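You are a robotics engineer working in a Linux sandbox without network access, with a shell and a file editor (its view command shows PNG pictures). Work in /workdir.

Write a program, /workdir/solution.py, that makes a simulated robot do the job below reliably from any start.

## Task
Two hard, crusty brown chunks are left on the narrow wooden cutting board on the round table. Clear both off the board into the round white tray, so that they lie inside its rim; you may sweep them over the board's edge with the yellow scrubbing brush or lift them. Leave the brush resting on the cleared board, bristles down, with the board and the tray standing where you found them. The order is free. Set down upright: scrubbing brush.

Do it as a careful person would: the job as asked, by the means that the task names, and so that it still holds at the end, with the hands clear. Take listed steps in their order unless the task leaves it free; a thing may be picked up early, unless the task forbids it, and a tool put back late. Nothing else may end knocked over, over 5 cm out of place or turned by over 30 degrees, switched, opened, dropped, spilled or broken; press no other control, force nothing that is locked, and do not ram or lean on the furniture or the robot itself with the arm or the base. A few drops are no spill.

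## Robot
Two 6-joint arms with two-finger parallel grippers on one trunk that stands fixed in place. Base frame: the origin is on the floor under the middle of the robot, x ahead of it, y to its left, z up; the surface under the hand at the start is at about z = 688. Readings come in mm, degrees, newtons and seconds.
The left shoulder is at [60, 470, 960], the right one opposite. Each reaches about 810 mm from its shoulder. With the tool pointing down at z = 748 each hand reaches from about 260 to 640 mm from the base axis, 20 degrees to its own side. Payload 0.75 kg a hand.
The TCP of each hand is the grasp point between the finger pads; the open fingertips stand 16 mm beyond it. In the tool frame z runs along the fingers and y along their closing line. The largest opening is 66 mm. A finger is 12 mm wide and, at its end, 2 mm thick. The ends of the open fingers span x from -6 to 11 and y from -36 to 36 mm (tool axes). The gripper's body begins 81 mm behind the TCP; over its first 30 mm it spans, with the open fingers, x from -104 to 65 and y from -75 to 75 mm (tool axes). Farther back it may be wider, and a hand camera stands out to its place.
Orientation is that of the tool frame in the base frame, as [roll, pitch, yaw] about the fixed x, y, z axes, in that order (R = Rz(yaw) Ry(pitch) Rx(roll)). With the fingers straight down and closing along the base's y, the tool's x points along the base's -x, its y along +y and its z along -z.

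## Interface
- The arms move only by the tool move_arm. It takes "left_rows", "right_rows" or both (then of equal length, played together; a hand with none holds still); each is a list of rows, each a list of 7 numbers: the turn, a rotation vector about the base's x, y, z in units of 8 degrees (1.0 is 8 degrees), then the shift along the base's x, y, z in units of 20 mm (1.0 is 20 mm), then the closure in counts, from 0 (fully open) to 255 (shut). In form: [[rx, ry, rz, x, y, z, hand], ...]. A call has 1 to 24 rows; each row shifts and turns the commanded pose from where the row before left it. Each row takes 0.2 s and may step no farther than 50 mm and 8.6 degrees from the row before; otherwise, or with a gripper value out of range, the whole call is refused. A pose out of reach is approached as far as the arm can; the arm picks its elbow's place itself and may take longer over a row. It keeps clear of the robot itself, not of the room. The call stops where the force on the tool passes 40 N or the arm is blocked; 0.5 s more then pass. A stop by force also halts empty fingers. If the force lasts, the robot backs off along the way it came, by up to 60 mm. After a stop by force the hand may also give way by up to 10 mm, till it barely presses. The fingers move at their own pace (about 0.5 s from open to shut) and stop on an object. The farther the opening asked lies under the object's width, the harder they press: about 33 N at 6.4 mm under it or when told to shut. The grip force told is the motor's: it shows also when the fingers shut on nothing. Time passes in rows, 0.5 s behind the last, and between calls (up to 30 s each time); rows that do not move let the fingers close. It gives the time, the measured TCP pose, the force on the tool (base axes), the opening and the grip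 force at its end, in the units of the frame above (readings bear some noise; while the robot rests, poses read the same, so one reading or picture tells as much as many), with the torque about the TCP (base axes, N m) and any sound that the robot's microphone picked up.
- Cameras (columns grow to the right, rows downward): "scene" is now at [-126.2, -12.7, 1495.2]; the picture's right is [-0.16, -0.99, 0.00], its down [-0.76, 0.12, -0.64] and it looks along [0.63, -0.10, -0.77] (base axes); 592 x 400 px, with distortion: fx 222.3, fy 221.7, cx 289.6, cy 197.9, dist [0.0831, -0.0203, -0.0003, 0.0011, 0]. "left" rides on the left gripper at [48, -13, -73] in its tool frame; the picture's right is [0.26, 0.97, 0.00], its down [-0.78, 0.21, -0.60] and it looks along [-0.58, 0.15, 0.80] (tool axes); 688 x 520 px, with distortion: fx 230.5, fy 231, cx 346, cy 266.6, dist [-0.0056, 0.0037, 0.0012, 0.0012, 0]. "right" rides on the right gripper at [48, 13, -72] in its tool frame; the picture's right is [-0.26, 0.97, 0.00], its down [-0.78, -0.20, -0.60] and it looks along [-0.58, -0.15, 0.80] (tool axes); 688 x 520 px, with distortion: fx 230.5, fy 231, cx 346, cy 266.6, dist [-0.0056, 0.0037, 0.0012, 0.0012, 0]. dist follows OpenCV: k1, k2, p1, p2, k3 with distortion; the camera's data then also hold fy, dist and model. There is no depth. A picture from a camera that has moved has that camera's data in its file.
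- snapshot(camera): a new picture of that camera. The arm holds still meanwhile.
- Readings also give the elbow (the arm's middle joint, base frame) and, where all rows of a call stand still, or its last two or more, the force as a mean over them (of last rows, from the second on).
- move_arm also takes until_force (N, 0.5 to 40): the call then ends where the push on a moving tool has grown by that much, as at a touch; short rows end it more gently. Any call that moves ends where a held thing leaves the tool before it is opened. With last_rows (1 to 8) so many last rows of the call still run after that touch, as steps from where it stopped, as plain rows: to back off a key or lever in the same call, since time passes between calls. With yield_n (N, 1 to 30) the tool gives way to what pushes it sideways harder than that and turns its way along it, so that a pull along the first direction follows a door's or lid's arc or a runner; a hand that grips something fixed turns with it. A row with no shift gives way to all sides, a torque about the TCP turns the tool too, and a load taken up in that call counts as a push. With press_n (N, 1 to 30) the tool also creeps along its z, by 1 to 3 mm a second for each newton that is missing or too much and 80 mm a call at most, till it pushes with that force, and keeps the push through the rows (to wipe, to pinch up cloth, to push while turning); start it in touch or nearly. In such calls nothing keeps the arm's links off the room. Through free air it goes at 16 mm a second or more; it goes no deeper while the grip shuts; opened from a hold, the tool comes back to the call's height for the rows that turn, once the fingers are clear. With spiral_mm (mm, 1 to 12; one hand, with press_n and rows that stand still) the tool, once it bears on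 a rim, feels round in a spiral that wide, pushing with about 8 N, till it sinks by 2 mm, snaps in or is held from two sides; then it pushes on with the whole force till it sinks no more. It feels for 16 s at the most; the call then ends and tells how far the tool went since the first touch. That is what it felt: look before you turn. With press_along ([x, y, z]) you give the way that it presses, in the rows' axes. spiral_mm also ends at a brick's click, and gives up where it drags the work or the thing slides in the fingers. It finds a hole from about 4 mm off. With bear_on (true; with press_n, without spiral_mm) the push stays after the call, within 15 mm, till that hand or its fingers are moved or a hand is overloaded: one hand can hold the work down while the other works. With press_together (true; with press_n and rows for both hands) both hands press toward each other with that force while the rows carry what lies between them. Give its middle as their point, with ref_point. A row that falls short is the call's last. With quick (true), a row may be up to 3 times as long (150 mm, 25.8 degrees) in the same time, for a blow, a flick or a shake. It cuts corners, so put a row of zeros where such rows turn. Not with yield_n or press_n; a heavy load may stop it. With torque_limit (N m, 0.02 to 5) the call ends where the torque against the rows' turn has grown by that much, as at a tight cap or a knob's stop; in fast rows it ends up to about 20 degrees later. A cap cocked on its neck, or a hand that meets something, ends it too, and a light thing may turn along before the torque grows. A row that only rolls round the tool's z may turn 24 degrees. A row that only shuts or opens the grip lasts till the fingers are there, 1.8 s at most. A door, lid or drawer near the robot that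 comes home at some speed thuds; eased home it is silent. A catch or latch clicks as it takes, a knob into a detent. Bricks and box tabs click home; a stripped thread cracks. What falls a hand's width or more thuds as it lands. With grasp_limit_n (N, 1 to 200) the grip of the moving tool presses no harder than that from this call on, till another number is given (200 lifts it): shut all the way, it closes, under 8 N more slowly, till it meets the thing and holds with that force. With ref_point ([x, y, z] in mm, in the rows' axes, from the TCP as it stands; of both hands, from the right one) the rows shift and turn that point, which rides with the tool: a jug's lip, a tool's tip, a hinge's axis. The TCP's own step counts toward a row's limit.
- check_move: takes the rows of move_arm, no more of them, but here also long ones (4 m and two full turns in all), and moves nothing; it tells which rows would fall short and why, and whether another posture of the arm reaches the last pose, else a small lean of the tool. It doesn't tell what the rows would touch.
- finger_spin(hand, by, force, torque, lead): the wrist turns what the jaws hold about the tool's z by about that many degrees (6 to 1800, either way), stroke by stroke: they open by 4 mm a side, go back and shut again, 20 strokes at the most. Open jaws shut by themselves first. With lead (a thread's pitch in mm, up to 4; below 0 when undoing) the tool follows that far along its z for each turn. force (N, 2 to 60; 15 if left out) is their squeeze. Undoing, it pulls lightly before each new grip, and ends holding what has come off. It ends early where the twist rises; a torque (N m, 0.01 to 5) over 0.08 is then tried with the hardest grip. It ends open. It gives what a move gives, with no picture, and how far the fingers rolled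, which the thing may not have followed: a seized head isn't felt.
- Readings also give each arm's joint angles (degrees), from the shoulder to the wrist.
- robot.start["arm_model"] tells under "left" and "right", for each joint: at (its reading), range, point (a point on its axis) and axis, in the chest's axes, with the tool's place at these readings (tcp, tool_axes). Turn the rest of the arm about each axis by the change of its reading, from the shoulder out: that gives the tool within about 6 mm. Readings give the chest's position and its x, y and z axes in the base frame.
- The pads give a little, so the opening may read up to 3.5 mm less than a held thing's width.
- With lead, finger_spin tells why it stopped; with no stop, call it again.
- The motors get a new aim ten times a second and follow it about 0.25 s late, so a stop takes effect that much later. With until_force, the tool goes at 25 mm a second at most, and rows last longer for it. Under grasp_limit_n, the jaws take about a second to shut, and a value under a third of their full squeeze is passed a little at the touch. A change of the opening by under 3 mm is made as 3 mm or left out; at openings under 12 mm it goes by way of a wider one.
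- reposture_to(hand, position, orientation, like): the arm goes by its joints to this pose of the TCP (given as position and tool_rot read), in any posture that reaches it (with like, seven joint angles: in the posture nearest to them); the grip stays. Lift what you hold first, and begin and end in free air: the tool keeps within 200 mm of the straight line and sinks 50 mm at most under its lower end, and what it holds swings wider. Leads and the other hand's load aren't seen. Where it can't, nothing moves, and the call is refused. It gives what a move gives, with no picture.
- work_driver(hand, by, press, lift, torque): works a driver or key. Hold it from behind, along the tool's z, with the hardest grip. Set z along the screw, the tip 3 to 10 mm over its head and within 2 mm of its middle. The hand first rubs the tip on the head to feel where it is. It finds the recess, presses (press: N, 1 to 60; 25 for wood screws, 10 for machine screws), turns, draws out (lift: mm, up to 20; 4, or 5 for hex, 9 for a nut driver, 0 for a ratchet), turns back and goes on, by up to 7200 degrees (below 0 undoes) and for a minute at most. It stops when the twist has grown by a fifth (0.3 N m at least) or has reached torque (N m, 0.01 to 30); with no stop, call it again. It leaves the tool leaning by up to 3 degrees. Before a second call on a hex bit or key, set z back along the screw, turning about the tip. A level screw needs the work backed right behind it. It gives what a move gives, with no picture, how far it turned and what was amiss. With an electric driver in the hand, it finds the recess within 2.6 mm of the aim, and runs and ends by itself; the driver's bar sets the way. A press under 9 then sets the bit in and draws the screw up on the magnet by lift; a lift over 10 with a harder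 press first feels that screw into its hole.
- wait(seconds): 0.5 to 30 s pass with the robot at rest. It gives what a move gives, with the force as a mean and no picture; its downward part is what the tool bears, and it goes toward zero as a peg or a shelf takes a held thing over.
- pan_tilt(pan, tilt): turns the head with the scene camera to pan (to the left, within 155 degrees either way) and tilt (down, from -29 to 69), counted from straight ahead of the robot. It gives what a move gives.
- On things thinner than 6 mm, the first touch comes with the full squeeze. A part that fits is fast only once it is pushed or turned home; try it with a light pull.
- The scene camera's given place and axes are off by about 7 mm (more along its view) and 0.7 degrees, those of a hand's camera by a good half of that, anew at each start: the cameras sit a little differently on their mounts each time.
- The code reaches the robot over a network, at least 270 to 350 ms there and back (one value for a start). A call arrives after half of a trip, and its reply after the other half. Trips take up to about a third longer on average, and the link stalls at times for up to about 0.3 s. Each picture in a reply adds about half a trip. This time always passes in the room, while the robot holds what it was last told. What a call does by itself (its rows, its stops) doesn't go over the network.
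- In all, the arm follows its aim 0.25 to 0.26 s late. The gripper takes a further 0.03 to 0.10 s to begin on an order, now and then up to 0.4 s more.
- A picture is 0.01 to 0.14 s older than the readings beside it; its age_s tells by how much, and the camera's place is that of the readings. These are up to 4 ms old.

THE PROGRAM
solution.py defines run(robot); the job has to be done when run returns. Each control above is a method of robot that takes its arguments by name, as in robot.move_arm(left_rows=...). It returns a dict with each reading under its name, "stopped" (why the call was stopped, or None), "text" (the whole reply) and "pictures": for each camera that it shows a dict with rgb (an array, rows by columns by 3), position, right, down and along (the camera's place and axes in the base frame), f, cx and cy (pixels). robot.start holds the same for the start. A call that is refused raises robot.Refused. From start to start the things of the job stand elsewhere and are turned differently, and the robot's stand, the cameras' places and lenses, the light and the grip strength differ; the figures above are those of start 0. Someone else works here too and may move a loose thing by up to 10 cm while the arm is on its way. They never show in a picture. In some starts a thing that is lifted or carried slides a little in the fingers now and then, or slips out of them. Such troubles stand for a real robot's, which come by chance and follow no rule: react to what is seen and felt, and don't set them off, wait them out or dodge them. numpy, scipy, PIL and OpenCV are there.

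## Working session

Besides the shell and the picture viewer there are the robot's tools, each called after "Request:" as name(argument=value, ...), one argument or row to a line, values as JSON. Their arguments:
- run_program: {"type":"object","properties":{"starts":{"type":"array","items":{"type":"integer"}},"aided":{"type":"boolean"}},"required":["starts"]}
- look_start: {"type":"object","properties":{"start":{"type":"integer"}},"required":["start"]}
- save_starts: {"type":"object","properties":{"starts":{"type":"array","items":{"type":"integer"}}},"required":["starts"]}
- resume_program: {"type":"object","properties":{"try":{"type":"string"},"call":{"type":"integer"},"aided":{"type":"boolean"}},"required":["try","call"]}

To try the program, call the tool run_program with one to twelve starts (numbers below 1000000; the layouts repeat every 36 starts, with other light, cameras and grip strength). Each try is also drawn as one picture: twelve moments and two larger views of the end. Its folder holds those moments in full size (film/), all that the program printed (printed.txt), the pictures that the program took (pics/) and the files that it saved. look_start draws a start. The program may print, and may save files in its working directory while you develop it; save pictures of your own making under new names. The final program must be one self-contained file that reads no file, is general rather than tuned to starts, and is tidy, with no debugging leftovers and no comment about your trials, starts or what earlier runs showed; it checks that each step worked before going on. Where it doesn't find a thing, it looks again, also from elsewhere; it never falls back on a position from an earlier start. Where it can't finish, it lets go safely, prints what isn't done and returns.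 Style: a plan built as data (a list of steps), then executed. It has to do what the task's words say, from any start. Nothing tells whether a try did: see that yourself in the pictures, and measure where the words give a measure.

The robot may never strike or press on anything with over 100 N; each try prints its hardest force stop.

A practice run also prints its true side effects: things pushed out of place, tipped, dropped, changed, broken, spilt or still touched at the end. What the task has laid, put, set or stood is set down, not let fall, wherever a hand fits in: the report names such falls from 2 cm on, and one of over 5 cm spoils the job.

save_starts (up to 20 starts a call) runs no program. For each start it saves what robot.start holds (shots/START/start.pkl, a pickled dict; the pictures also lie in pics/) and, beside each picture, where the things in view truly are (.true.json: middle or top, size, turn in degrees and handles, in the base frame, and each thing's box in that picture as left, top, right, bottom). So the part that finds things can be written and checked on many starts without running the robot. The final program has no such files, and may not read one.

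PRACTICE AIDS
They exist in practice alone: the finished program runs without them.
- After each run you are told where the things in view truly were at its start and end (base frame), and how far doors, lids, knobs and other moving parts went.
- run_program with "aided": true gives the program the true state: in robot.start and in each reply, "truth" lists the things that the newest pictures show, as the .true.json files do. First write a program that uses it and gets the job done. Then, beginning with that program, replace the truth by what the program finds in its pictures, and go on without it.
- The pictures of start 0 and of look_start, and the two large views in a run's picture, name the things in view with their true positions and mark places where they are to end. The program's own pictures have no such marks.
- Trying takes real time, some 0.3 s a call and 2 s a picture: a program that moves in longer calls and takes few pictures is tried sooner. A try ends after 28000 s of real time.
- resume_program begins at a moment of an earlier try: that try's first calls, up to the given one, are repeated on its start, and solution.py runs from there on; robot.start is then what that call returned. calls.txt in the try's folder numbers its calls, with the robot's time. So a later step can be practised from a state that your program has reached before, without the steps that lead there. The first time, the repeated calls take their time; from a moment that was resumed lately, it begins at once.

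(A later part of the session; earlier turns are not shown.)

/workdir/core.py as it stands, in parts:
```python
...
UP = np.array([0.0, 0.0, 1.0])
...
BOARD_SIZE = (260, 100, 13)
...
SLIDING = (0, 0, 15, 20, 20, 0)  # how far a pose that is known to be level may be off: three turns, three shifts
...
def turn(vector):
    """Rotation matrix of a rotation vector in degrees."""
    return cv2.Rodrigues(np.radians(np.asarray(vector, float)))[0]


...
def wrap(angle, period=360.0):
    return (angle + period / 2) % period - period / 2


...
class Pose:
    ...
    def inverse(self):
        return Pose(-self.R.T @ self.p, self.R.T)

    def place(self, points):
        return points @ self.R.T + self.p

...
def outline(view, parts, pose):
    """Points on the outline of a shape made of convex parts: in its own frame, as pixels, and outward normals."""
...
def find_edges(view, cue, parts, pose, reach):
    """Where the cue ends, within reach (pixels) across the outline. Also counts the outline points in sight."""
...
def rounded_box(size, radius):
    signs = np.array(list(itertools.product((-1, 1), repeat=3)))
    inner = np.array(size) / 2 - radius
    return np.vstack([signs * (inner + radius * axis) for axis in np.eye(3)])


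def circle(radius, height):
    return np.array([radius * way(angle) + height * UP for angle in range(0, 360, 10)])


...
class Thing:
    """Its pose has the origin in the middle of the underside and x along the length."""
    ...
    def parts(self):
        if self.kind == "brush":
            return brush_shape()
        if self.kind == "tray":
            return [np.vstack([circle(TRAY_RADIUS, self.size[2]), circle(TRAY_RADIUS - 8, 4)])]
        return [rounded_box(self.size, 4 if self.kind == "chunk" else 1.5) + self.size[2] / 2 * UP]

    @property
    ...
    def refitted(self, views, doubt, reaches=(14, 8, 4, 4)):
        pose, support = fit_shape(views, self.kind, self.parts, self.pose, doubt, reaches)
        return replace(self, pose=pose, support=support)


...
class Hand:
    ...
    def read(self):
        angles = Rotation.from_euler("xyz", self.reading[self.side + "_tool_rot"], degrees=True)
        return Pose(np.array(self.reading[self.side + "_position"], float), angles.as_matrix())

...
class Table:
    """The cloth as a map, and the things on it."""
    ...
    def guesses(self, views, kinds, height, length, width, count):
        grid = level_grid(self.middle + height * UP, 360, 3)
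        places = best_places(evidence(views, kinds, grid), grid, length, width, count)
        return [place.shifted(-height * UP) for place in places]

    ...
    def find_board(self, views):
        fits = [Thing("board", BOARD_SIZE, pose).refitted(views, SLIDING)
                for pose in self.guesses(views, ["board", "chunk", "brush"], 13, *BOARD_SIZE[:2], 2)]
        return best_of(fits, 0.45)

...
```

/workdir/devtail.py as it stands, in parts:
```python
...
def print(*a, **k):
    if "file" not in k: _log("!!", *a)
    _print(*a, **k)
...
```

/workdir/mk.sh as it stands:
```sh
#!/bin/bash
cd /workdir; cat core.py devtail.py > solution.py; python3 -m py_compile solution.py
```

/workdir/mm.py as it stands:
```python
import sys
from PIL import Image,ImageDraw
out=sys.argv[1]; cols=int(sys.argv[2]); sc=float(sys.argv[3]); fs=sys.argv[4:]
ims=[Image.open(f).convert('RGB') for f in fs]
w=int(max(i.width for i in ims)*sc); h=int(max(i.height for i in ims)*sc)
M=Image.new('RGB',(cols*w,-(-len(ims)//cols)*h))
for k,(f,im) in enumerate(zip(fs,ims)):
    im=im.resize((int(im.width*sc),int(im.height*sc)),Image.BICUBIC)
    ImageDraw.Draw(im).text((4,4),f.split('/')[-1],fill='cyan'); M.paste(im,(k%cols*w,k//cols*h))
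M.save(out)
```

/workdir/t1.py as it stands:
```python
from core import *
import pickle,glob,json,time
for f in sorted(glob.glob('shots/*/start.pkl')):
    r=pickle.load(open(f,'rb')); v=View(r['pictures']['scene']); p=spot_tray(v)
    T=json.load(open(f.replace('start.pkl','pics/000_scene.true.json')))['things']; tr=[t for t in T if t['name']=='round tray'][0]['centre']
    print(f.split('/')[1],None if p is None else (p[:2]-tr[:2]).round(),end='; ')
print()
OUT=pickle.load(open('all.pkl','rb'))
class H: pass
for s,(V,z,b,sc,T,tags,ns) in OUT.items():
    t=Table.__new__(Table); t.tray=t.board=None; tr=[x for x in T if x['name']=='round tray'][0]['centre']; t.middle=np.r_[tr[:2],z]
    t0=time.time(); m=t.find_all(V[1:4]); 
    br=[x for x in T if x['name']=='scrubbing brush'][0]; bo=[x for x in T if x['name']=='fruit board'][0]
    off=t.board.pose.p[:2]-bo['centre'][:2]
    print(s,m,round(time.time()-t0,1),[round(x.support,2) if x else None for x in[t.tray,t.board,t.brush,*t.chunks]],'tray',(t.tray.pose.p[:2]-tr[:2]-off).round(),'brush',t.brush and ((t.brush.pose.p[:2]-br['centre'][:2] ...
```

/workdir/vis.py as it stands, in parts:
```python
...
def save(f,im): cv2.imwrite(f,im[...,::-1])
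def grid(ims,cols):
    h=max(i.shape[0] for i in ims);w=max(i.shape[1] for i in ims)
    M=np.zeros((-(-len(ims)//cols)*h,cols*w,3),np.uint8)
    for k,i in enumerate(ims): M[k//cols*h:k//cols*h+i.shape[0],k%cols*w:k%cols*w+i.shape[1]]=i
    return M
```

```bash
cd /workdir; cat > t2.py <<'E'
from core import *
import pickle
OUT=pickle.load(open('all.pkl','rb'))
for s,(V,z,b,sc,T,tags,ns) in OUT.items():
    t=Table.__new__(Table); t.tray=t.board=None; tr=[x for x in T if x['name']=='round tray'][0]['centre']; t.middle=np.r_[tr[:2],z]
    bo=[x for x in T if x['name']=='fruit board'][0]
    views=V[1:4]
    ref=Thing('board',BOARD_SIZE,Pose(np.r_[bo['centre'][:2],z],turn(-45*UP))).refitted(views,SLIDING)
    out=[]
    for kinds in (["board","chunk","brush"],["board","chunk"]):
      for pose in t.guesses(views,kinds,13,260,100,2):
        for reaches in ((14,8,4,4),(30,20,12,6,4)):
            f=Thing('board',BOARD_SIZE,pose).refitted(views,SLIDING,reaches)
            out.append((ref.pose.inverse().place(pose.p)[:2].round().tolist(),round(wrap(pose.yaw+45,180)),ref.pose.inverse().place(f.pose.p)[:2].round().tolist(),round(f.support,2)))
    print(s,round(ref.support,2),out)
E
python3 t2.py
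```

```text
2 0.62 [([5.0, -1.0], -5, [-0.0, -0.0], np.float64(0.62)), ([5.0, -1.0], -5, [0.0, 0.0], np.float64(0.6)), ([-33.0, 3.0], -5, [-21.0, 0.0], np.float64(0.45)), ([-33.0, 3.0], -5, [0.0, 0.0], np.float64(0.6)), ([5.0, -1.0], -5, [-0.0, -0.0], np.float64(0.62)), ([5.0, -1.0], -5, [0.0, 0.0], np.float64(0.6)), ([-33.0, 3.0], -5, [-21.0, 0.0], np.float64(0.45)), ([-33.0, 3.0], -5, [0.0, 0.0], np.float64(0.6))]
6 0.9 [([2.0, 1.0], 5, [-0.0, 0.0], np.float64(0.9)), ([2.0, 1.0], 5, [-0.0, -0.0], np.float64(0.89)), ([-37.0, 2.0], 5, [-41.0, -0.0], np.float64(0.55)), ([-37.0, 2.0], 5, [-0.0, -0.0], np.float64(0.89)), ([2.0, 1.0], 5, [-0.0, 0.0], np.float64(0.9)), ([2.0, 1.0], 5, [-0.0, -0.0], np.float64(0.89)), ([-37.0, 2.0], 5, [-41.0, -0.0], np.float64(0.55)), ([-37.0, 2.0], 5, [-0.0, -0.0], np.float64(0.89))]
10 0.64 [([2.0, -0.0], -5, [0.0, -0.0], np.float64(0.64)), ([2.0, -0.0], -5, [-0.0, 0.0], np.float64(0.67)), ([-36.0, 4.0], -5, [-22.0, -0.0], np.float64(0.5)), ([-36.0, 4.0], -5, [-0.0, 0.0], np.float64(0.66)), ([2.0, -0.0], -5, [0.0, -0.0], np.float64(0.64)), ([2.0, -0.0], -5, [-0.0, 0.0], np.float64(0.67)), ([-36.0, 4.0], -5, [-22.0, -0.0], np.float64(0.5)), ([-36.0, 4.0], -5, [-0.0, 0.0], np.float64(0.66))]
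14 0.89 [([2.0, 2.0], 5, [0.0, -0.0], np.float64(0.89)), ([2.0, 2.0], 5, [0.0, 0.0], np.float64(0.89)), ([-36.0, 3.0], -5, [-34.0, 0.0], np.float64(0.58)), ([-36.0, 3.0], -5, [-0.0, 0.0], np.float64(0.89)), ([2.0, 2.0], 5, [0.0, -0.0], np.float64(0.89)), ([2.0, 2.0], 5, [0.0, 0.0], np.float64(0.89)), ([-36.0, 3.0], -5, [-34.0, 0.0], np.float64(0.58)), ([-36.0, 3.0], -5, [-0.0, 0.0], np.float64(0.89))]
17 0.91 [([2.0, 1.0], -5, [-0.0, -0.0], np.float64(0.91)), ([2.0, 1.0], -5, [0.0, -0.0], np.float64(0.91)), ([-36.0, 5.0], -5, [-25.0, -0.0], np.float64(0.63)), ([-36.0, 5.0], -5, [0.0, -0.0], np.float64(0.91)), ([2.0, 1.0], -5, [-0.0, -0.0], np.float64(0.91)), ([2.0, 1.0], -5, [0.0, -0.0], np.float64(0.91)), ([-36.0, 1.0], -5, [-25.0, -0.0], np.float64(0.63)), ([-36.0, 1.0], -5, [0.0, -0.0], np.float64(0.91))]
19 0.67 [([3.0, 0.0], -5, [-0.0, 0.0], np.float64(0.66)), ([3.0, 0.0], -5, [0.0, -0.0], np.float64(0.67)), ([44.0, -2.0], -5, [40.0, -0.0], np.float64(0.47)), ([44.0, -2.0], -5, [0.0, -0.0], np.float64(0.67)), ([3.0, 0.0], -5, [-0.0, 0.0], np.float64(0.66)), ([3.0, 0.0], -5, [0.0, -0.0], np.float64(0.67)), ([44.0, -2.0], -5, [40.0, -0.0], np.float64(0.47)), ([44.0, -2.0], -5, [0.0, -0.0], np.float64(0.67))]
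23 0.61 [([4.0, 1.0], -5, [0.0, 0.0], np.float64(0.62)), ([4.0, 1.0], -5, [0.0, -0.0], np.float64(0.65)), ([-35.0, 1.0], -5, [-24.0, -0.0], np.float64(0.5)), ([-35.0, 1.0], -5, [0.0, -0.0], np.float64(0.65)), ([4.0, 1.0], -5, [0.0, 0.0], np.float64(0.62)), ([4.0, 1.0], -5, [0.0, -0.0], np.float64(0.65)), ([-35.0, 1.0], -5, [-24.0, -0.0], np.float64(0.5)), ([-35.0, 1.0], -5, [0.0, -0.0], np.float64(0.65))]
25 0.53 [([9.0, -2.0], -5, [-0.0, -0.0], np.float64(0.54)), ([9.0, -2.0], -5, [-0.0, -0.0], np.float64(0.53)), ([-30.0, 3.0], -5, [-15.0, -0.0], np.float64(0.41)), ([-30.0, 3.0], -5, [-0.0, -0.0], np.float64(0.53)), ([9.0, -2.0], -5, [-0.0, -0.0], np.float64(0.54)), ([9.0, -2.0], -5, [-0.0, -0.0], np.float64(0.53)), ([-30.0, 3.0], -5, [-15.0, -0.0], np.float64(0.41)), ([-30.0, 3.0], -5, [-0.0, -0.0], np.float64(0.53))]
```

```bash
cd /workdir; cat > t3.py <<'E'
from core import *
import pickle,vis
OUT=pickle.load(open('all.pkl','rb'))
ims=[]
for s in (25,23,2):
    (V,z,b,sc,T,tags,ns)=OUT[s]
    bo=[x for x in T if x['name']=='fruit board'][0]
    views=V[1:4]
    ref=Thing('board',BOARD_SIZE,Pose(np.r_[bo['centre'][:2],z],turn(-45*UP))).refitted(views,SLIDING)
    for v in views:
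        im=(v.rgb*0.6).astype(np.uint8); im[...,1]+=np.uint8(np.nan_to_num(v.cues['board'])*100)
        _,pts,nr,found,n=find_edges(v,'board',ref.parts,ref.pose,4)
        _,px,_=outline(v,ref.parts,ref.pose)
        for q in px: cv2.circle(im,tuple(q.astype(int)),1,(255,0,255),-1)
        for q in found: cv2.circle(im,tuple(q.astype(int)),1,(0,255,255),-1)
        ims.append(im[120:])
vis.save('v/a.png',vis.grid(ims,3))
E
python3 t3.py
```

```text
(no output)
```

View /workdir/v/a.png

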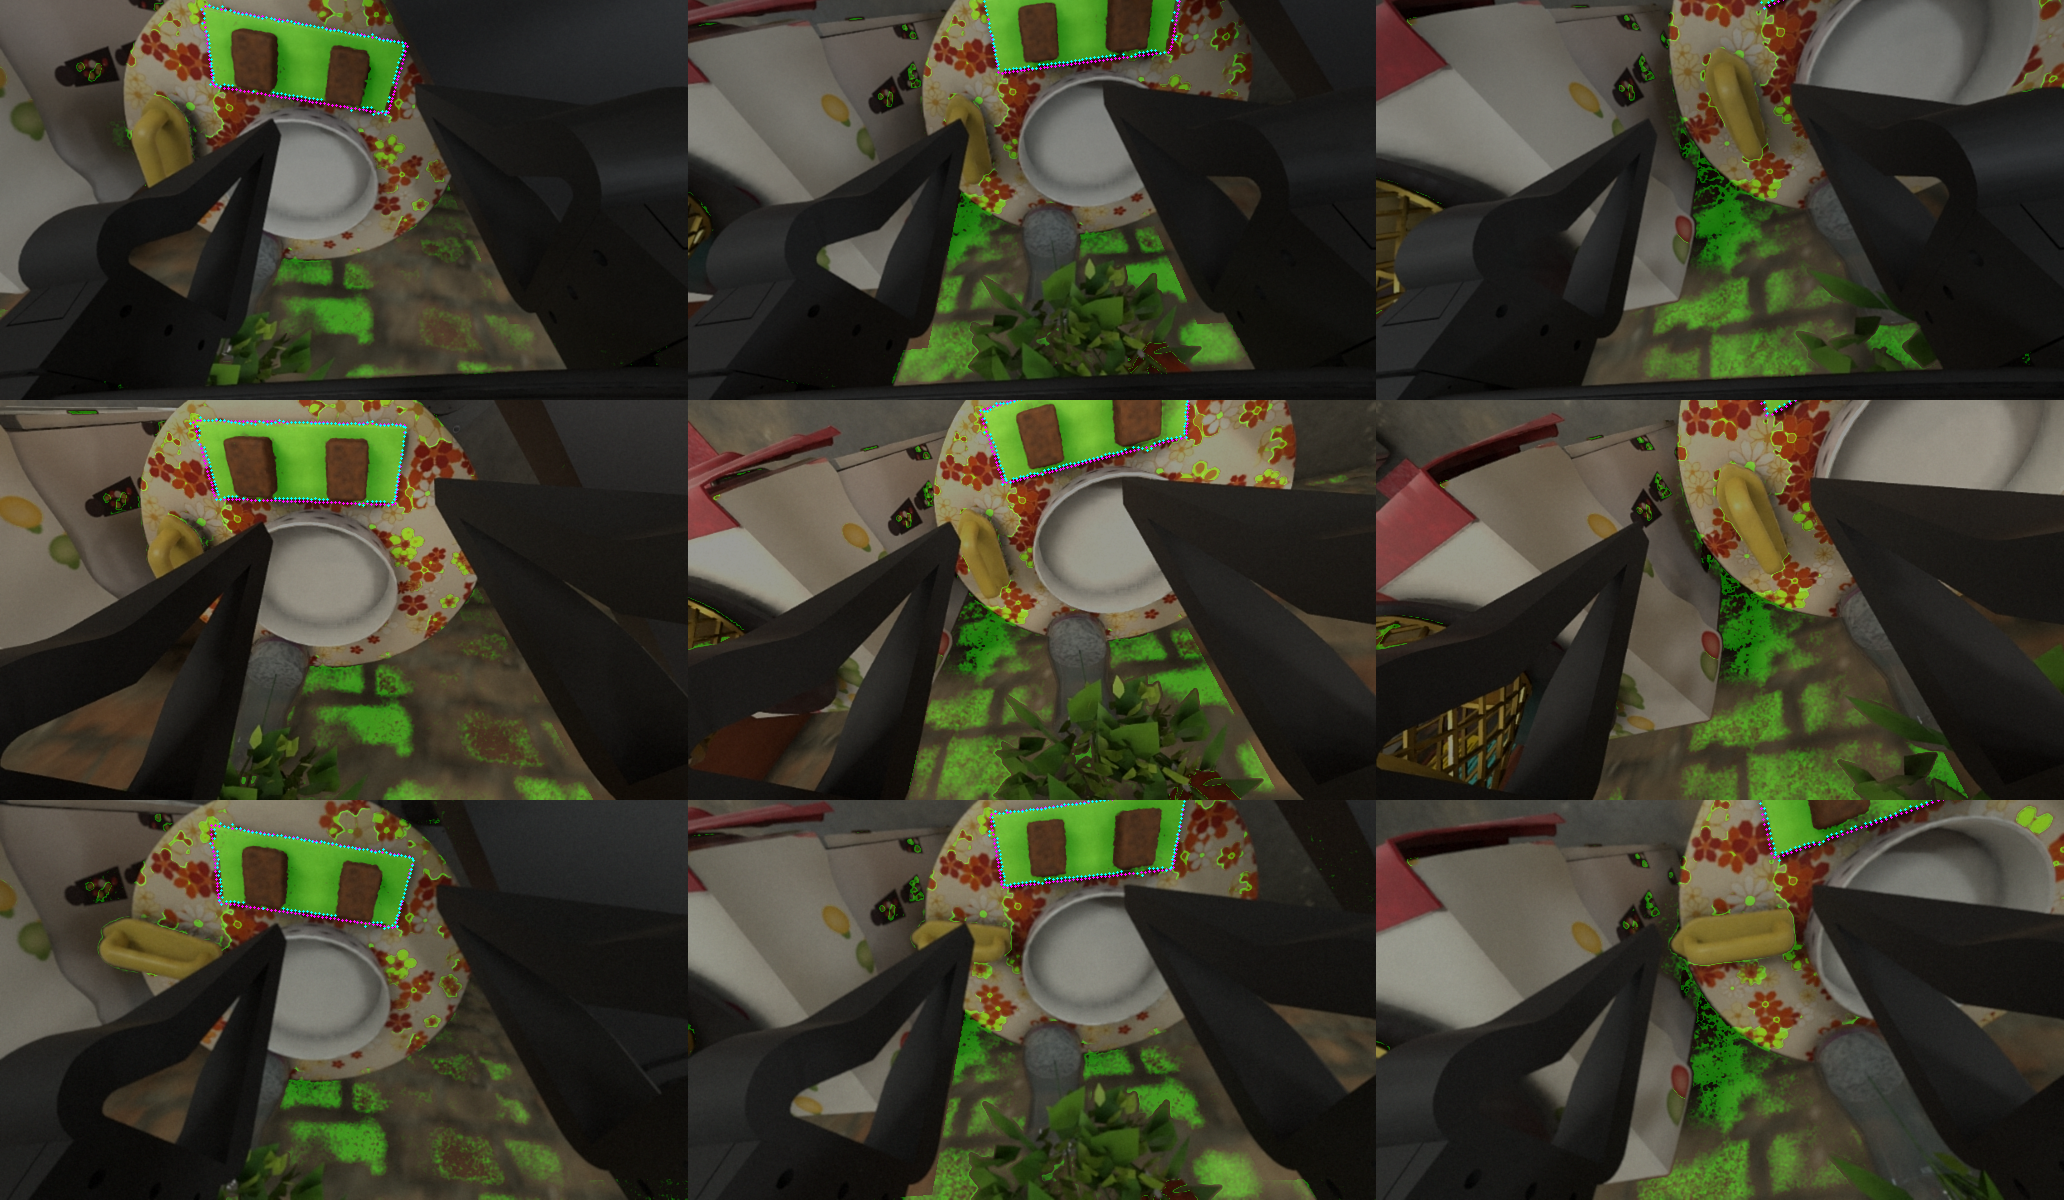

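```bash
cd /workdir; python3 - <<'E'
s=open('core.py').read()
s=s.replace('''        return [rounded_box(self.size, 4 if self.kind == "chunk" else 1.5) + self.size[2] / 2 * UP]
''','''        if self.kind == "board":
            return [rounded_box((*self.size[:2], 3), 1) + (self.size[2] - 1.5) * UP]
        return [rounded_box(self.size, 4) + self.size[2] / 2 * UP]
''')
s=s.replace('''Thing("board", BOARD_SIZE, pose).refitted(views, SLIDING)''','''Thing("board", BOARD_SIZE, pose).refitted(views, SLIDING, (24, 14, 8, 4))''')
open('core.py','w').write(s)
E
python3 t1.py | tail -8; ./mk.sh
```

```text
2 [] 1.5 [np.float64(0.91), np.float64(0.64), np.float64(0.96), np.float64(0.96), np.float64(0.96)] tray [-5. -4.] brush (array([-4.,  0.]), np.float64(0.7)) [((70, 50, 35), 45), ((70, 50, 35), 45)]
6 [] 1.3 [np.float64(0.78), np.float64(0.88), np.float64(0.97), np.float64(0.98), np.float64(0.97)] tray [-3. -0.] brush (array([1., 5.]), np.float64(0.9)) [((70, 50, 35), 46), ((70, 50, 35), 45)]
10 [] 1.4 [np.float64(0.79), np.float64(0.64), np.float64(0.99), np.float64(0.97), np.float64(0.96)] tray [-6. -3.] brush (array([-4.,  1.]), np.float64(0.6)) [((70, 50, 35), 44), ((70, 50, 35), 44)]
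14 [] 1.3 [np.float64(0.51), np.float64(0.88), np.float64(0.97), np.float64(0.99), np.float64(0.92)] tray [-3. -2.] brush (array([4., 1.]), np.float64(1.2)) [((70, 50, 35), 46), ((70, 50, 35), 45)]
17 [] 1.3 [np.float64(0.73), np.float64(0.89), np.float64(0.97), np.float64(0.99), np.float64(0.96)] tray [-3. -1.] brush (array([1., 1.]), np.float64(0.7)) [((70, 50, 35), 45), ((70, 50, 35), 45)]
19 [] 1.4 [np.float64(0.82), np.float64(0.67), np.float64(0.97), np.float64(0.96), np.float64(0.95)] tray [-1. -5.] brush (array([-3., -0.]), np.float64(0.2)) [((70, 50, 35), 45), ((70, 50, 35), 45)]
23 [] 1.4 [np.float64(0.86), np.float64(0.71), np.float64(0.97), np.float64(0.99), np.float64(0.97)] tray [-4. -4.] brush (array([-4.,  0.]), np.float64(0.3)) [((70, 50, 35), 44), ((70, 50, 35), 45)]
25 [] 1.4 [np.float64(0.81), np.float64(0.56), np.float64(0.97), np.float64(0.98), np.float64(0.96)] tray [-3. -6.] brush (array([-3.,  1.]), np.float64(0.8)) [((70, 50, 35), 44), ((70, 50, 35), 46)]
```

Request:
run_program(
  starts=[0],
)

```text
start 0: the program ran to its end; ended at 186 s after 112 calls; force stops 0; side effects: panela broken; panela broken; picture: runs/006_start0/film.png
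truly, at the start (base frame, mm): panela block middle [375.0, -106.0, 730.0], turned -135.0 degrees; coffee tray top [460.0, 84.0, 705.0], turned -135.0 degrees; panela block middle [290.0, -21.0, 730.0], turned -135.0 degrees; scrubbing brush middle [552.0, -138.0, 741.0], turned 27.0 degrees; fruit board middle [332.0, -64.0, 706.0], turned -45.0 degrees; fabric flower bouquet middle [621.0, 147.0, 941.0], turned -134.0 degrees; round tray middle [460.0, 84.0, 726.0], turned -135.0 degrees; glass vase middle [677.0, 167.0, 800.0], turned -135.0 degrees
truly, at the end (base frame, mm): panela block middle [375.0, -106.0, 730.0], turned -135.0 degrees; coffee tray top [460.0, 84.0, 705.0], turned -135.0 degrees; panela block middle [291.0, -21.0, 730.0], turned -135.0 degrees; scrubbing brush middle [552.0, -138.0, 741.0], turned 27.0 degrees; fruit board middle [332.0, -64.0, 706.0], turned -45.0 degrees; round tray middle [460.0, 84.0, 726.0], turned -135.0 degrees; glass vase middle [677.0, 167.0, 800.0], turned -135.0 degrees; fabric flower bouquet middle [621.0, 147.0, 941.0], turned -134.0 degrees
Trouble: the chunk is not held rightly (opening 39 mm)
Trouble: the chunk is not held rightly (opening 36 mm)
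Trouble: the chunk is no longer where it was
Trouble: the chunk is no longer where it was
Trouble: the chunk is no longer where it was
Trouble: the chunk is no longer where it was
Trouble: the chunk is no longer where it was
Not done
```

```bash
cd /workdir; head -80 runs/006_start0/dev.txt | cut -c1-230; ls runs/006_start0
```

```text
== survey 
   play#1 8 t2.3 true[ 199.1  280.6 1065.7] read-aim[ 3.2 -3.7  5.9] F[5.7, -10.0, 4.7] gap66.1 q[53, -24, 0, 112, 1, 91, -1]  
   play#2 7 t4.6 true[ 248.8 -328.  1062.9] read-aim[5.4 3.3 3.1] F[8.6, 8.0, 5.4] gap66.1 q[36, -23, 0, 112, 1, 91, 0]  
   play#4 10 t8.0 true[266.6 -61.2 957.8] read-aim[-0.1 -2.4  2.9] F[-7.7, -17.3, -4.5] gap66.1 q[63, 23, 0, 78, 0, 82, 0]  
   play#6 4 t10.3 true[377.  -87.8 996.2] read-aim[-2.4  0.6  1.1] F[-12.6, -13.7, -5.9] gap66.1 q[50, 29, 0, 61, 0, 90, 0]  
   play#8 5 t12.7 true[ 500. -163.  934.] read-aim[-1.8  1.2 -2.9] F[11.3, 6.9, 4.1] gap66.1 q[35, 29, 0, 74, 0, 64, 0]  
   map [464.   84.  693.8] 721 [-2.2 -1.2  2.2  0.  -1.7 -0.9] [ 50.9  10.8 -75.5] [225. 225. 218.]
   found
      tray(260, 260, 52) p[457.1  79.1 693.8] yaw 0.0 tilt 0 s 0.55
      board(260, 100, 13) p[331.3 -64.  693.8] yaw 134.7 tilt 0 s 0.86
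      brush(163, 63, 84) p[ 553.6 -140.8  693.8] yaw 27.0 tilt 0 s 0.93
      chunk(70, 50, 35) p[ 375.2 -106.2  706.8] yaw 45.0 tilt 0 s 0.97
      chunk(70, 50, 35) p[288.9 -20.2 706.8] yaw 44.1 tilt 0 s 0.94 []
== choose_grip chunk(70, 50, 35) p[ 375.2 -106.2  706.8] yaw 45.0 tilt 0 s 0.97
   grip [ 0.37  0.   -0.93] tilt 22 goal [473.  24. 700.] 54 slack 198 36
== approach chunk(70, 50, 35) p[ 375.2 -106.2  706.8] yaw 45.0 tilt 0 s 0.97
   play#11 8 t20.1 true[ 369.8 -116.6  843.3] read-aim[2.1 0.  4.2] F[3.2, 1.2, 4.7] gap66.1 q[49, 20, 0, 110, 0, 26, 7]  
   look err [-1.9 -1.5  2.8 -2.9 -1.3 -3. ] n 340
   refit chunk(70, 50, 35) p[ 374.6 -106.7  706.8] yaw 45.0 tilt 0 s 1.00 [ 0.   0.   0.  -0.6 -0.5  0. ]
   play#13 5 t23.4 true[ 369.9 -111.3  787.7] read-aim[-2.6 -4.6  3.1] F[-7.8, -10.8, 5.3] gap66.1 q[49, 29, 0, 108, -2, 22, 9]  
   look err [-1.8 -1.4  2.9 -3.1 -0.7 -3.2] n 228
   refit chunk(70, 50, 35) p[ 374.5 -106.7  706.8] yaw 44.7 tilt 0 s 0.99 [ 0.   0.  -0.3 -0.1  0.   0. ]
   play#15 2 t25.9 true[ 373.6 -105.8  773.7] read-aim[-3.5 -3.7  3. ] F[-9.2, -10.6, 6.2] gap66.1 q[49, 32, 0, 106, -2, 20, 9]  
   look err [-1.8 -1.4  2.9 -3.  -0.3 -3.7] n 194
   refit chunk(70, 50, 35) p[ 374.7 -106.7  706.8] yaw 44.6 tilt 0 s 0.98 [ 0.   0.  -0.1  0.1 -0.   0. ]
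   play#17 1 t28.2 true[ 377.2 -102.3  770.7] read-aim[-0.9  0.7  6. ] F[0.1, 0.5, 5.6] gap66.1 q[49, 32, 0, 106, -2, 18, 10]  
== take chunk(70, 50, 35) p[ 374.7 -106.7  706.8] yaw 44.6 tilt 0 s 0.97
   play#18 6 t30.2 true[ 374.5 -106.1  734.2] read-aim[-1.1  1.3  6.5] F[1.5, 2.0, 4.8] gap66.1 q[49, 37, 0, 106, -3, 14, 11]  
   look err [-1.7 -1.2  2.9 -3.  -0.2 -3.7] n 107
   refit chunk(70, 50, 35) p[ 374.9 -106.9  706.8] yaw 44.1 tilt 0 s 0.80 [ 0.   0.  -0.5  0.3 -0.2  0. ]
   play#20 3 t33.0 true[ 375.  -106.1  733.7] read-aim[-0.6  1.2  6. ] F[-5.5, -5.3, 5.2] gap38.8 q[49, 37, 0, 107, -4, 14, 11]  
!! Trouble: the chunk is not held rightly (opening 39 mm)
== let_go 
   play#21 3 t34.7 true[ 375.  -107.6  732.9] read-aim[-0.6 -0.3  5.2] F[-3.1, -4.6, 4.5] gap65.4 q[49, 37, 0, 106, -4, 14, 12]  
   play#22 11 t37.8 true[ 371.1 -112.1  842.6] read-aim[ -4.5  -4.8 -16. ] F[-0.6, -0.8, -10.0] gap65.4 q[49, 22, 0, 105, -2, 33, 9]  
== survey 
   play#23 6 t39.8 true[277.9 -51.7 982.2] read-aim[ 1.2 -1.   2.4] F[-7.8, -17.0, -5.1] gap65.4 q[61, 23, 0, 72, 2, 85, 2]  
   look err [-1.5 -1.6  2.   0.3  0.6  0.2] n 443
   play#25 4 t43.0 true[ 376.5  -89.  1004.1] read-aim[-1.5  0.9  2.7] F[-15.4, -17.6, -7.5] gap65.4 q[49, 28, 0, 60, 2, 92, 1]  
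   look err [-1.7 -1.3  1.9  1.  -0.   1. ] n 520
   play#27 5 t46.4 true[ 500.4 -163.3  941.3] read-aim[-0.5  1.1  0.3] F[8.7, 6.1, 4.9] gap65.4 q[34, 29, 0, 73, 2, 65, 0]  
   look err [-2.2 -1.2  2.2  0.2 -1.9 -1. ] n 357
   found
      tray(260, 260, 52) p[457.2  79.5 693.8] yaw 0.0 tilt 0 s 0.60
      board(260, 100, 13) p[331.4 -63.9 693.8] yaw 134.7 tilt 0 s 0.89
      brush(163, 63, 84) p[ 553.5 -140.8  693.8] yaw 26.8 tilt 0 s 0.94
      chunk(70, 50, 35) p[288.9 -20.1 706.8] yaw 44.1 tilt 0 s 0.96
      chunk(70, 35, 50) p[ 372.3 -105.7  706.8] yaw 44.9 tilt 0 s 0.75 []
== choose_grip chunk(70, 50, 35) p[288.9 -20.1 706.8] yaw 44.1 tilt 0 s 0.96
   grip [ 0.37  0.   -0.93] tilt 22 goal [400.  77. 700.] 54 slack 171 36
== approach chunk(70, 50, 35) p[288.9 -20.1 706.8] yaw 44.1 tilt 0 s 0.96
   play#30 11 t52.6 true[281.8 -30.1 843.7] read-aim[1.7 0.2 7.8] F[1.9, 2.8, 6.3] gap65.4 q[66, 24, 0, 103, -15, 31, 36]  
   look err [-1.7 -1.9  2.6 -3.1  0.4 -2.7] n 248
   refit chunk(70, 50, 35) p[288.4 -20.2 706.8] yaw 44.8 tilt 0 s 0.97 [ 0.   0.   0.7 -0.5 -0.1  0. ]
   play#32 5 t55.8 true[284.2 -25.  784.7] read-aim[-2.5 -4.6  3.7] F[-6.6, -12.6, 5.6] gap65.4 q[66, 33, 0, 101, -15, 27, 35]  
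   look err [-1.7 -1.6  2.9 -3.   0.6 -3.4] n 110
   refit chunk(70, 50, 35) p[288.7 -20.5 706.8] yaw 44.4 tilt 0 s 0.96 [ 0.   0.  -0.4  0.2 -0.3  0. ]
   play#34 1 t58.0 true[288.9 -20.6 773.2] read-aim[-2.2 -4.7  3.2] F[-6.3, -13.5, 6.1] gap65.4 q[65, 35, 0, 100, -16, 25, 38]  
   look err [-1.7 -1.6  2.9 -3.   0.7 -3.6] n 72
   refit chunk(70, 50, 35) p[288.8 -20.5 706.8] yaw 44.3 tilt 0 s 0.94 [ 0.   0.  -0.1  0.1 -0.   0. ]
   play#36 1 t60.2 true[289.4 -19.4 768.3] read-aim[-1.6 -3.7  3.7] F[-4.7, -10.7, 6.8] gap65.4 q[65, 35, 0, 100, -17, 24, 38]  
== take chunk(70, 50, 35) p[288.8 -20.5 706.8] yaw 44.3 tilt 0 s 0.96
   play#37 5 t62.1 true[288.6 -21.  733.3] read-aim[-1.8 -4.3  3.3] F[-5.2, -12.0, 7.1] gap65.4 q[65, 40, 0, 100, -18, 20, 40]  
   look err [-1.7 -1.6  2.9 -3.   0.7 -3.6] n 35
   refit chunk(70, 50, 35) p[289.5 -20.4 706.8] yaw 44.0 tilt 0 s 0.88 [ 0.   0.  -0.3  0.7  0.1  0. ]
   play#39 3 t64.9 true[290.1 -19.7 733.7] read-aim[-0.3 -3.   3.7] F[-2.3, -3.9, 8.4] gap36.5 q[65, 40, 0, 99, -19, 20, 40]  
!! Trouble: the chunk is not held rightly (opening 36 mm)
== let_go 
   play#40 3 t66.5 true[291.2 -19.5 733.7] read-aim[ 0.8 -2.8  3.7] F[-1.6, -2.3, 6.2] gap66.1 q[65, 40, 0, 99, -20, 20, 41]  
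   play#41 11 t69.6 true[288.8 -23.3 841.2] read-aim[ -1.6  -6.6 -18.8] F[0.5, -2.1, -10.8] gap66.1 q[65, 27, 0, 97, -11, 37, 32]  
== survey 
   play#42 5 t71.4 true[274.4 -48.2 979.6] read-aim[ 0.7  0.7 -3. ] F[-8.2, -13.6, -6.4] gap66.1 q[61, 24, 0, 71, 3, 86, 2]  
   look err [-1.5 -1.7  2.   0.5  0.5  0. ] n 439
   play#44 4 t74.5 true[ 377.5  -89.8 1007.9] read-aim[-1.2  1.7  1.2] F[-15.4, -18.2, -8.0] gap66.1 q[49, 28, 0, 60, 3, 92, 1]  
   look err [-1.7 -1.3  1.9  1.2  0.1  0.9] n 547
   play#46 5 t77.9 true[ 499.4 -163.3  938.2] read-aim[-1.1  2.  -4.4] F[10.4, 7.2, 3.7] gap66.1 q[34, 29, 0, 74, 2, 65, 1]  
   look err [-2.2 -1.2  2.2  0.3 -2.1 -1.1] n 368
   found
      tray(260, 260, 52) p[458.   79.2 693.8] yaw 0.0 tilt 0 s 0.57
      board(260, 100, 13) p[331.4 -63.9 693.8] yaw 134.8 tilt 0 s 0.90
calls.pkl
calls.txt
dev.txt
film
film.png
pics
printed.txt
solution.py
```

View /workdir/runs/006_start0/film.png

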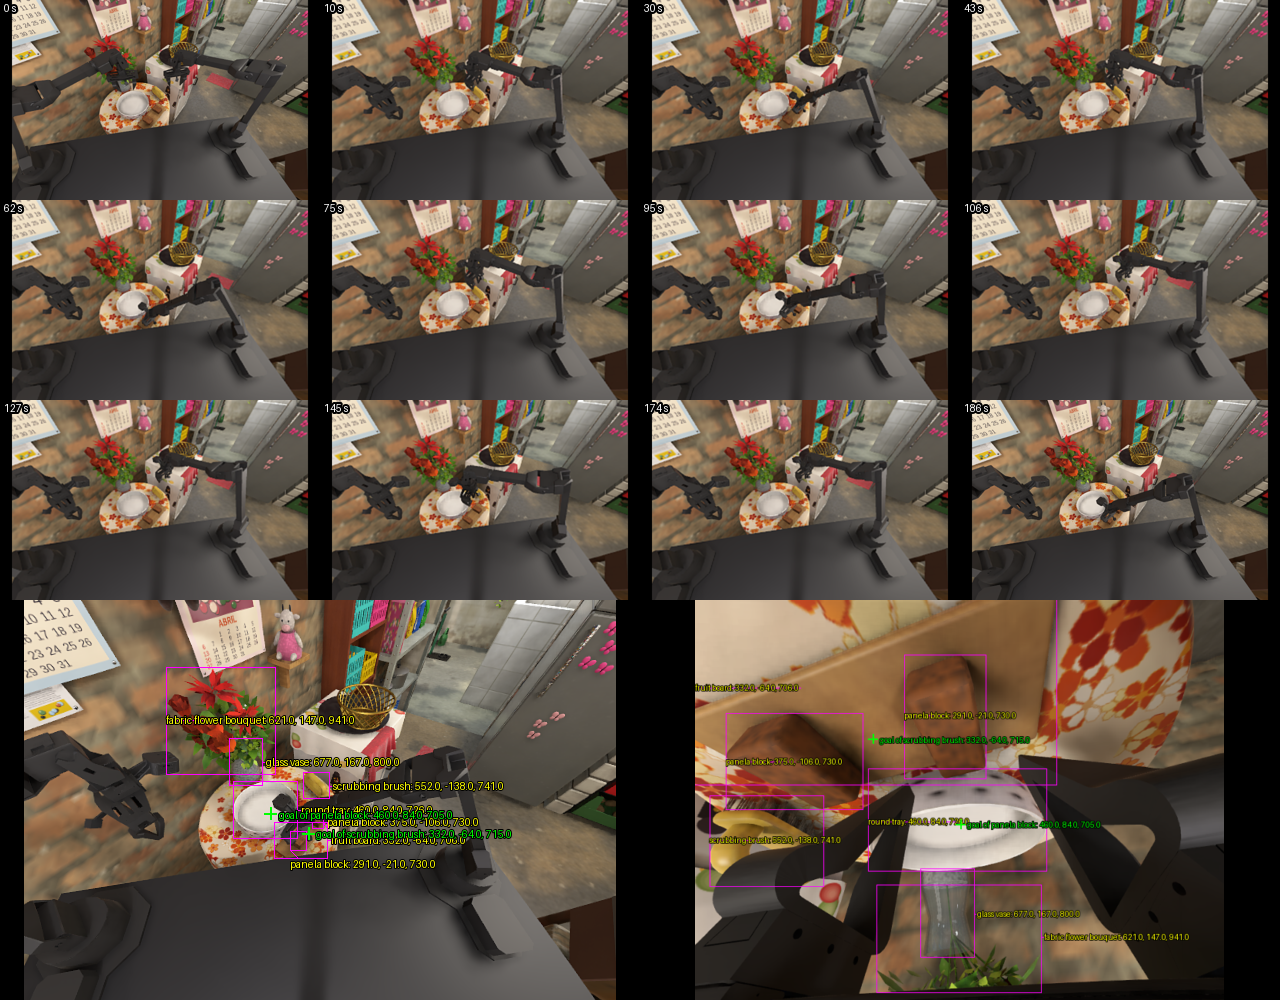

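```bash
cd /workdir; python3 - <<'E'
import pickle
C=pickle.load(open('runs/006_start0/calls.pkl','rb'))
for i in (18,20,21,39): print(i,C[i][2]['text'][:900],'\n')
E
ls runs/006_start0/pics | head -40 | tr '\n' ' '
```

```text
18 clock: 30.2
left_position: [196.8, 284.4, 1065.0]
left_tool_rot: [-178.9, -0.2, 126.4]
left_wrist_force: [2.5, -2.8, -0.6]
left_wrist_torque: [-0.04, -0.09, 0.03]
left_finger_gap: 66.1
left_grasp_force: 0.1
left_joint angles: [52.6, -24.2, 0.0, 112.9, 1.1, 91.5, -1.0]
left_elbow: [18.2, 524.0, 1257.9]
right_position: [377.5, -105.8, 737.9]
right_tool_rot: [177.5, 22.5, -139.6]
right_wrist_force: [1.5, 2.0, 4.8]
right_wrist_torque: [-0.24, 0.28, -0.05]
right_finger_gap: 66.1
right_grasp_force: 0.0
right_joint angles: [49.2, 37.0, 0.0, 106.5, -3.4, 13.9, 11.4]
right_elbow: [209.2, -297.0, 1164.0]
right joints allow a turn about the tool's z of: [160.0, -190.0]
chest position: [0.0, -0.1, 959.8]
chest axes: [[1.0, 0.0, 0.0], [0.0, 1.0, 0.0], [0.0, 0.0, 1.0]]
head pan, tilt: [-8.9, 50.4] 

20 clock: 33.0
left_position: [196.8, 284.5, 1065.1]
left_tool_rot: [-178.9, -0.1, 126.4]
left_wrist_force: [1.8, -2.8, -0.9]
left_mean force: [1.79, -2.66, -0.11]
left_wrist_torque: [-0.02, -0.08, 0.02]
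left_finger_gap: 66.1
left_grasp_force: 0.0
left_joint angles: [52.6, -24.2, 0.0, 112.9, 1.1, 91.5, -1.0]
left_elbow: [17.9, 525.1, 1257.9]
right_position: [378.0, -105.9, 737.4]
right_tool_rot: [177.7, 22.7, -139.2]
right_wrist_force: [-5.5, -5.3, 5.2]
right_mean force: [-2.01, -1.75, 5.88]
right_wrist_torque: [0.4, -0.4, 0.09]
right_finger_gap: 38.8
right_grasp_force: 26.9
right_joint angles: [49.2, 37.1, 0.0, 106.6, -3.8, 13.6, 11.4]
right_elbow: [208.9, -296.9, 1162.9]
right joints allow a turn about the tool's z of: [160.0, -190.0]
chest position: [0.0, -0.1, 959.8]
chest axes: [[1.0, 0.0, 0.0], [0.0, 1.0, 0.0], [0.0, 0.0, 1.0]]
head pan, tilt: [-8.9, 50.4] 

21 clock: 34.7
left_position: [196.7, 284.5, 1065.2]
left_tool_rot: [-178.9, -0.1, 126.4]
left_wrist_force: [1.9, -2.6, 0.0]
left_mean force: [1.74, -2.78, 0.13]
left_wrist_torque: [0.0, -0.08, 0.03]
left_finger_gap: 66.1
left_grasp_force: 0.2
left_joint angles: [52.6, -24.2, 0.0, 112.9, 1.1, 91.5, -1.0]
left_elbow: [17.9, 525.1, 1257.9]
right_position: [378.0, -107.4, 736.6]
right_tool_rot: [177.7, 22.3, -139.7]
right_wrist_force: [-3.1, -4.6, 4.5]
right_mean force: [-4.23, -5.62, 4.92]
right_wrist_torque: [0.35, -0.17, -0.02]
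right_finger_gap: 65.4
right_grasp_force: 0.0
right_joint angles: [49.2, 37.2, 0.0, 106.5, -4.4, 14.0, 12.4]
right_elbow: [208.9, -296.9, 1162.9]
right joints allow a turn about the tool's z of: [160.0, -190.0]
chest position: [0.0, -0.1, 959.8]
chest axes: [[1.0, 0.0, 0.0], [0.0, 1.0, 0.0], [0.0, 0.0, 1.0]]
head pan, tilt: [-8.9, 50.4] 

39 clock: 64.9
left_position: [196.6, 284.9, 1065.9]
left_tool_rot: [-178.8, 0.0, 126.4]
left_wrist_force: [0.9, -1.0, 0.3]
left_mean force: [0.81, -1.39, 0.07]
left_wrist_torque: [0.0, 0.01, 0.04]
left_finger_gap: 66.1
left_grasp_force: 0.0
left_joint angles: [52.6, -24.4, 0.0, 112.9, 1.2, 91.5, -1.0]
left_elbow: [17.9, 525.1, 1257.9]
right_position: [293.1, -20.4, 737.3]
right_tool_rot: [177.3, 21.9, -139.5]
right_wrist_force: [-2.3, -3.9, 8.4]
right_mean force: [-4.16, -9.53, 6.37]
right_wrist_torque: [-0.44, -0.07, -0.07]
right_finger_gap: 36.5
right_grasp_force: 28.5
right_joint angles: [65.1, 40.3, 0.0, 99.1, -18.8, 20.4, 40.5]
right_elbow: [161.1, -253.1, 1149.7]
right joints allow a turn about the tool's z of: [130.0, -90.0]
chest position: [0.0, -0.1, 959.8]
chest axes: [[1.0, 0.0, 0.0], [0.0, 1.0, 0.0], [0.0, 0.0, 1.0]]
head pan, tilt: [-8.9, 50.4] 

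000_left.json 000_left.png 000_right.json 000_right.png 000_scene.json 000_scene.png 003_scene.json 003_scene.png 005_right.json 005_right.png 008_right.json 008_right.png 010_right.json 010_right.png 014_right.json 014_right.png 017_right.json 017_right.png 019_right.json 019_right.png 023_right.json 023_right.png 029_right.json 029_right.png 032_right.json 032_right.png 034_right.json 034_right.png 038_right.json 038_right.png 041_right.json 041_right.png 043_right.json 043_right.png 047_right.json 047_right.png 053_right.json 053_right.png 055_right.json 055_right.png 
```

```bash
cd /workdir; P=runs/006_start0/pics; python3 mm.py v/a.png 3 0.9 $P/008_right.png $P/014_right.png $P/019_right.png $P/023_right.png $P/032_right.png $P/038_right.png
```

```text
(no output)
```

View /workdir/v/a.png

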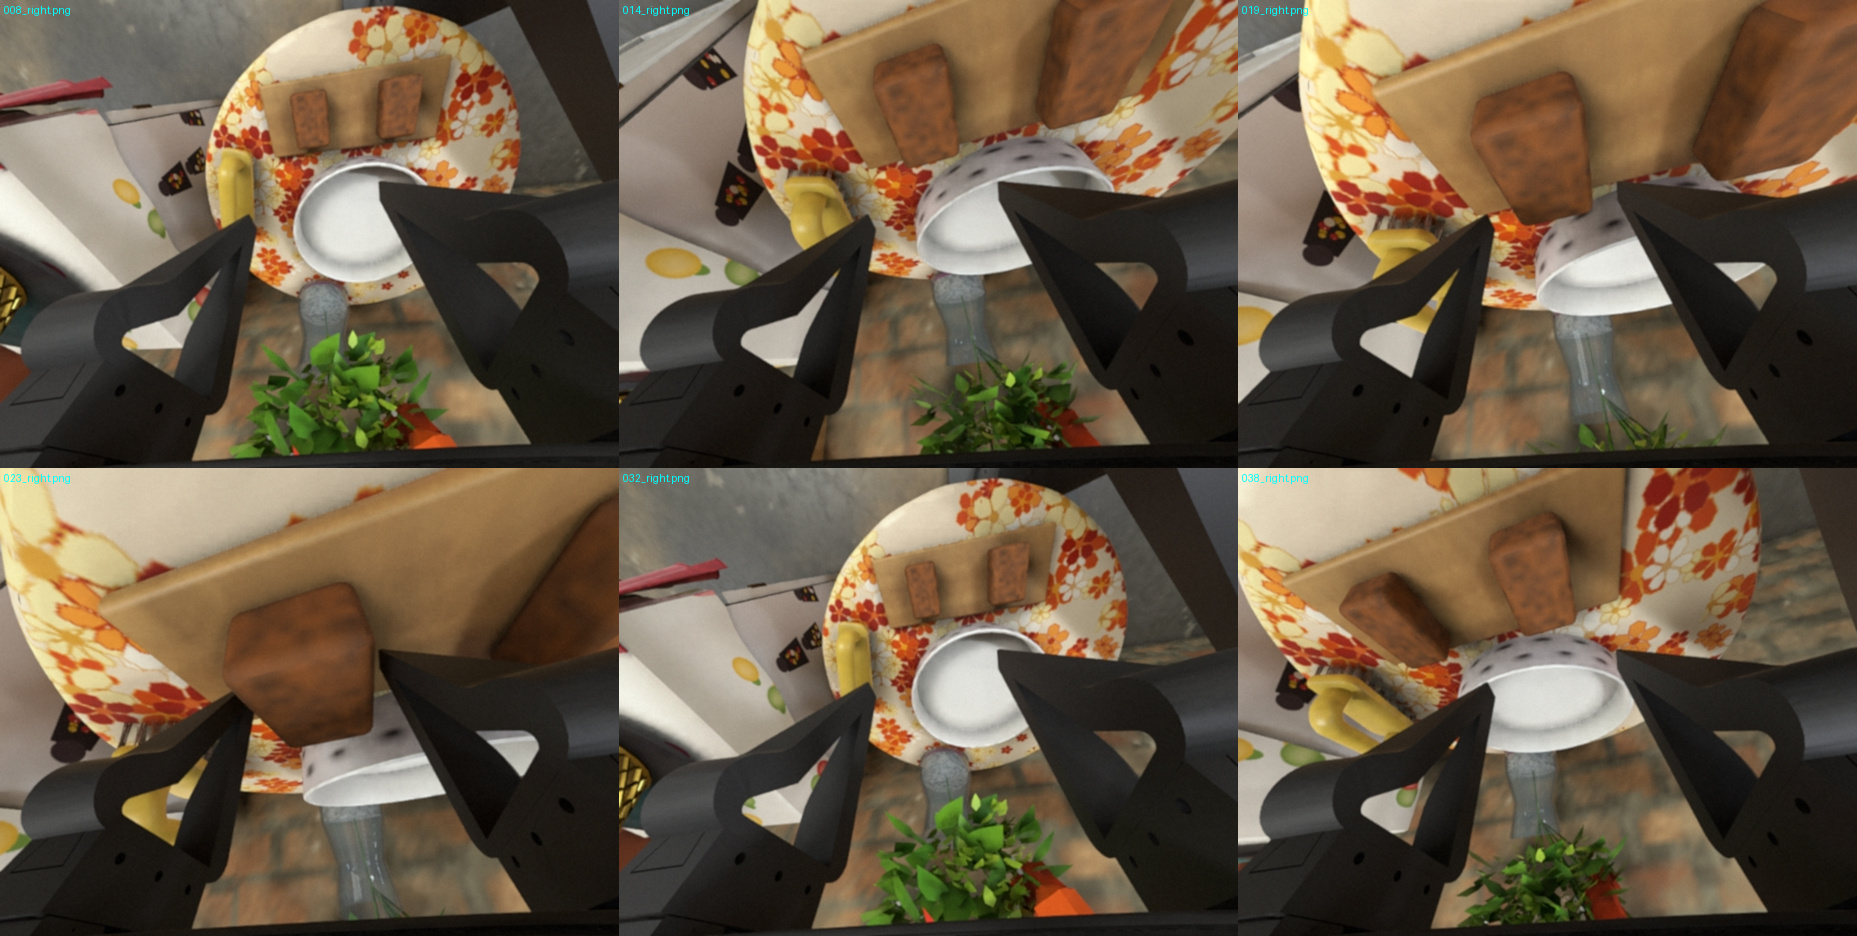

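```bash
cd /workdir; sed -n 18,28p runs/006_start0/calls.txt | cut -c1-150; cat > solution.py <<'E'
def run(robot):
    z=[0]*6
    for n in (3,4,5,6,7,8,3,10,3,13,3):
        r=robot.move_arm(right_rows=[z+[255]]*5,grasp_limit_n=n)
        print(n,r['clock'],r['right_finger_gap'],r['right_grasp_force'])
E
```

```text
18 30.2 s move_arm
19 30.6 s snapshot
20 33.0 s move_arm
21 34.7 s move_arm
22 37.8 s move_arm
23 39.8 s move_arm
24 40.2 s snapshot
25 43.0 s move_arm
26 43.3 s snapshot
27 46.4 s move_arm
28 46.7 s snapshot
```

Request:
resume_program(
  try="006_start0",
  call=18,
)

```text
start 0: the program ran to its end; ended at 52 s after 11 calls; force stops 0; side effects: panela is still touched; picture: runs/007_start0/film.png
truly, at the start (base frame, mm): panela block middle [375.0, -106.0, 730.0], turned -135.0 degrees; coffee tray top [460.0, 84.0, 705.0], turned -135.0 degrees; panela block middle [290.0, -21.0, 730.0], turned -135.0 degrees; scrubbing brush middle [552.0, -138.0, 741.0], turned 27.0 degrees; fruit board middle [332.0, -64.0, 706.0], turned -45.0 degrees; fabric flower bouquet middle [621.0, 147.0, 941.0], turned -134.0 degrees; round tray middle [460.0, 84.0, 726.0], turned -135.0 degrees; glass vase middle [677.0, 167.0, 800.0], turned -135.0 degrees
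truly, at the end (base frame, mm): panela block middle [376.0, -107.0, 730.0], turned -135.0 degrees; coffee tray top [460.0, 84.0, 705.0], turned -135.0 degrees; panela block middle [290.0, -21.0, 730.0], turned -135.0 degrees; scrubbing brush middle [552.0, -138.0, 741.0], turned 27.0 degrees; fruit board middle [332.0, -63.0, 706.0], turned -45.0 degrees; round tray middle [460.0, 84.0, 726.0], turned -135.0 degrees; glass vase middle [677.0, 167.0, 800.0], turned -135.0 degrees
3 33.3 49.0 2.8
4 35.2 48.6 2.5
5 37.0 48.3 4.1
6 38.9 48.3 4.4
7 40.8 48.3 4.7
8 42.6 47.9 5.7
3 44.5 47.9 5.7
10 46.3 47.5 8.5
3 48.2 47.9 5.1
13 50.0 46.7 12.0
3 51.9 48.3 4.8
```

```bash
cd /workdir; cat > solution.py <<'E'
def run(robot):
    z=[0]*6
    for n in (3,13,3,15,3,17,3,19,3,21,3,24,3):
        r=robot.move_arm(right_rows=[z+[255]]*5,grasp_limit_n=n)
        print(n,r['right_finger_gap'],r['right_grasp_force'],end=' | ')
E
```

```text
(no output)
```

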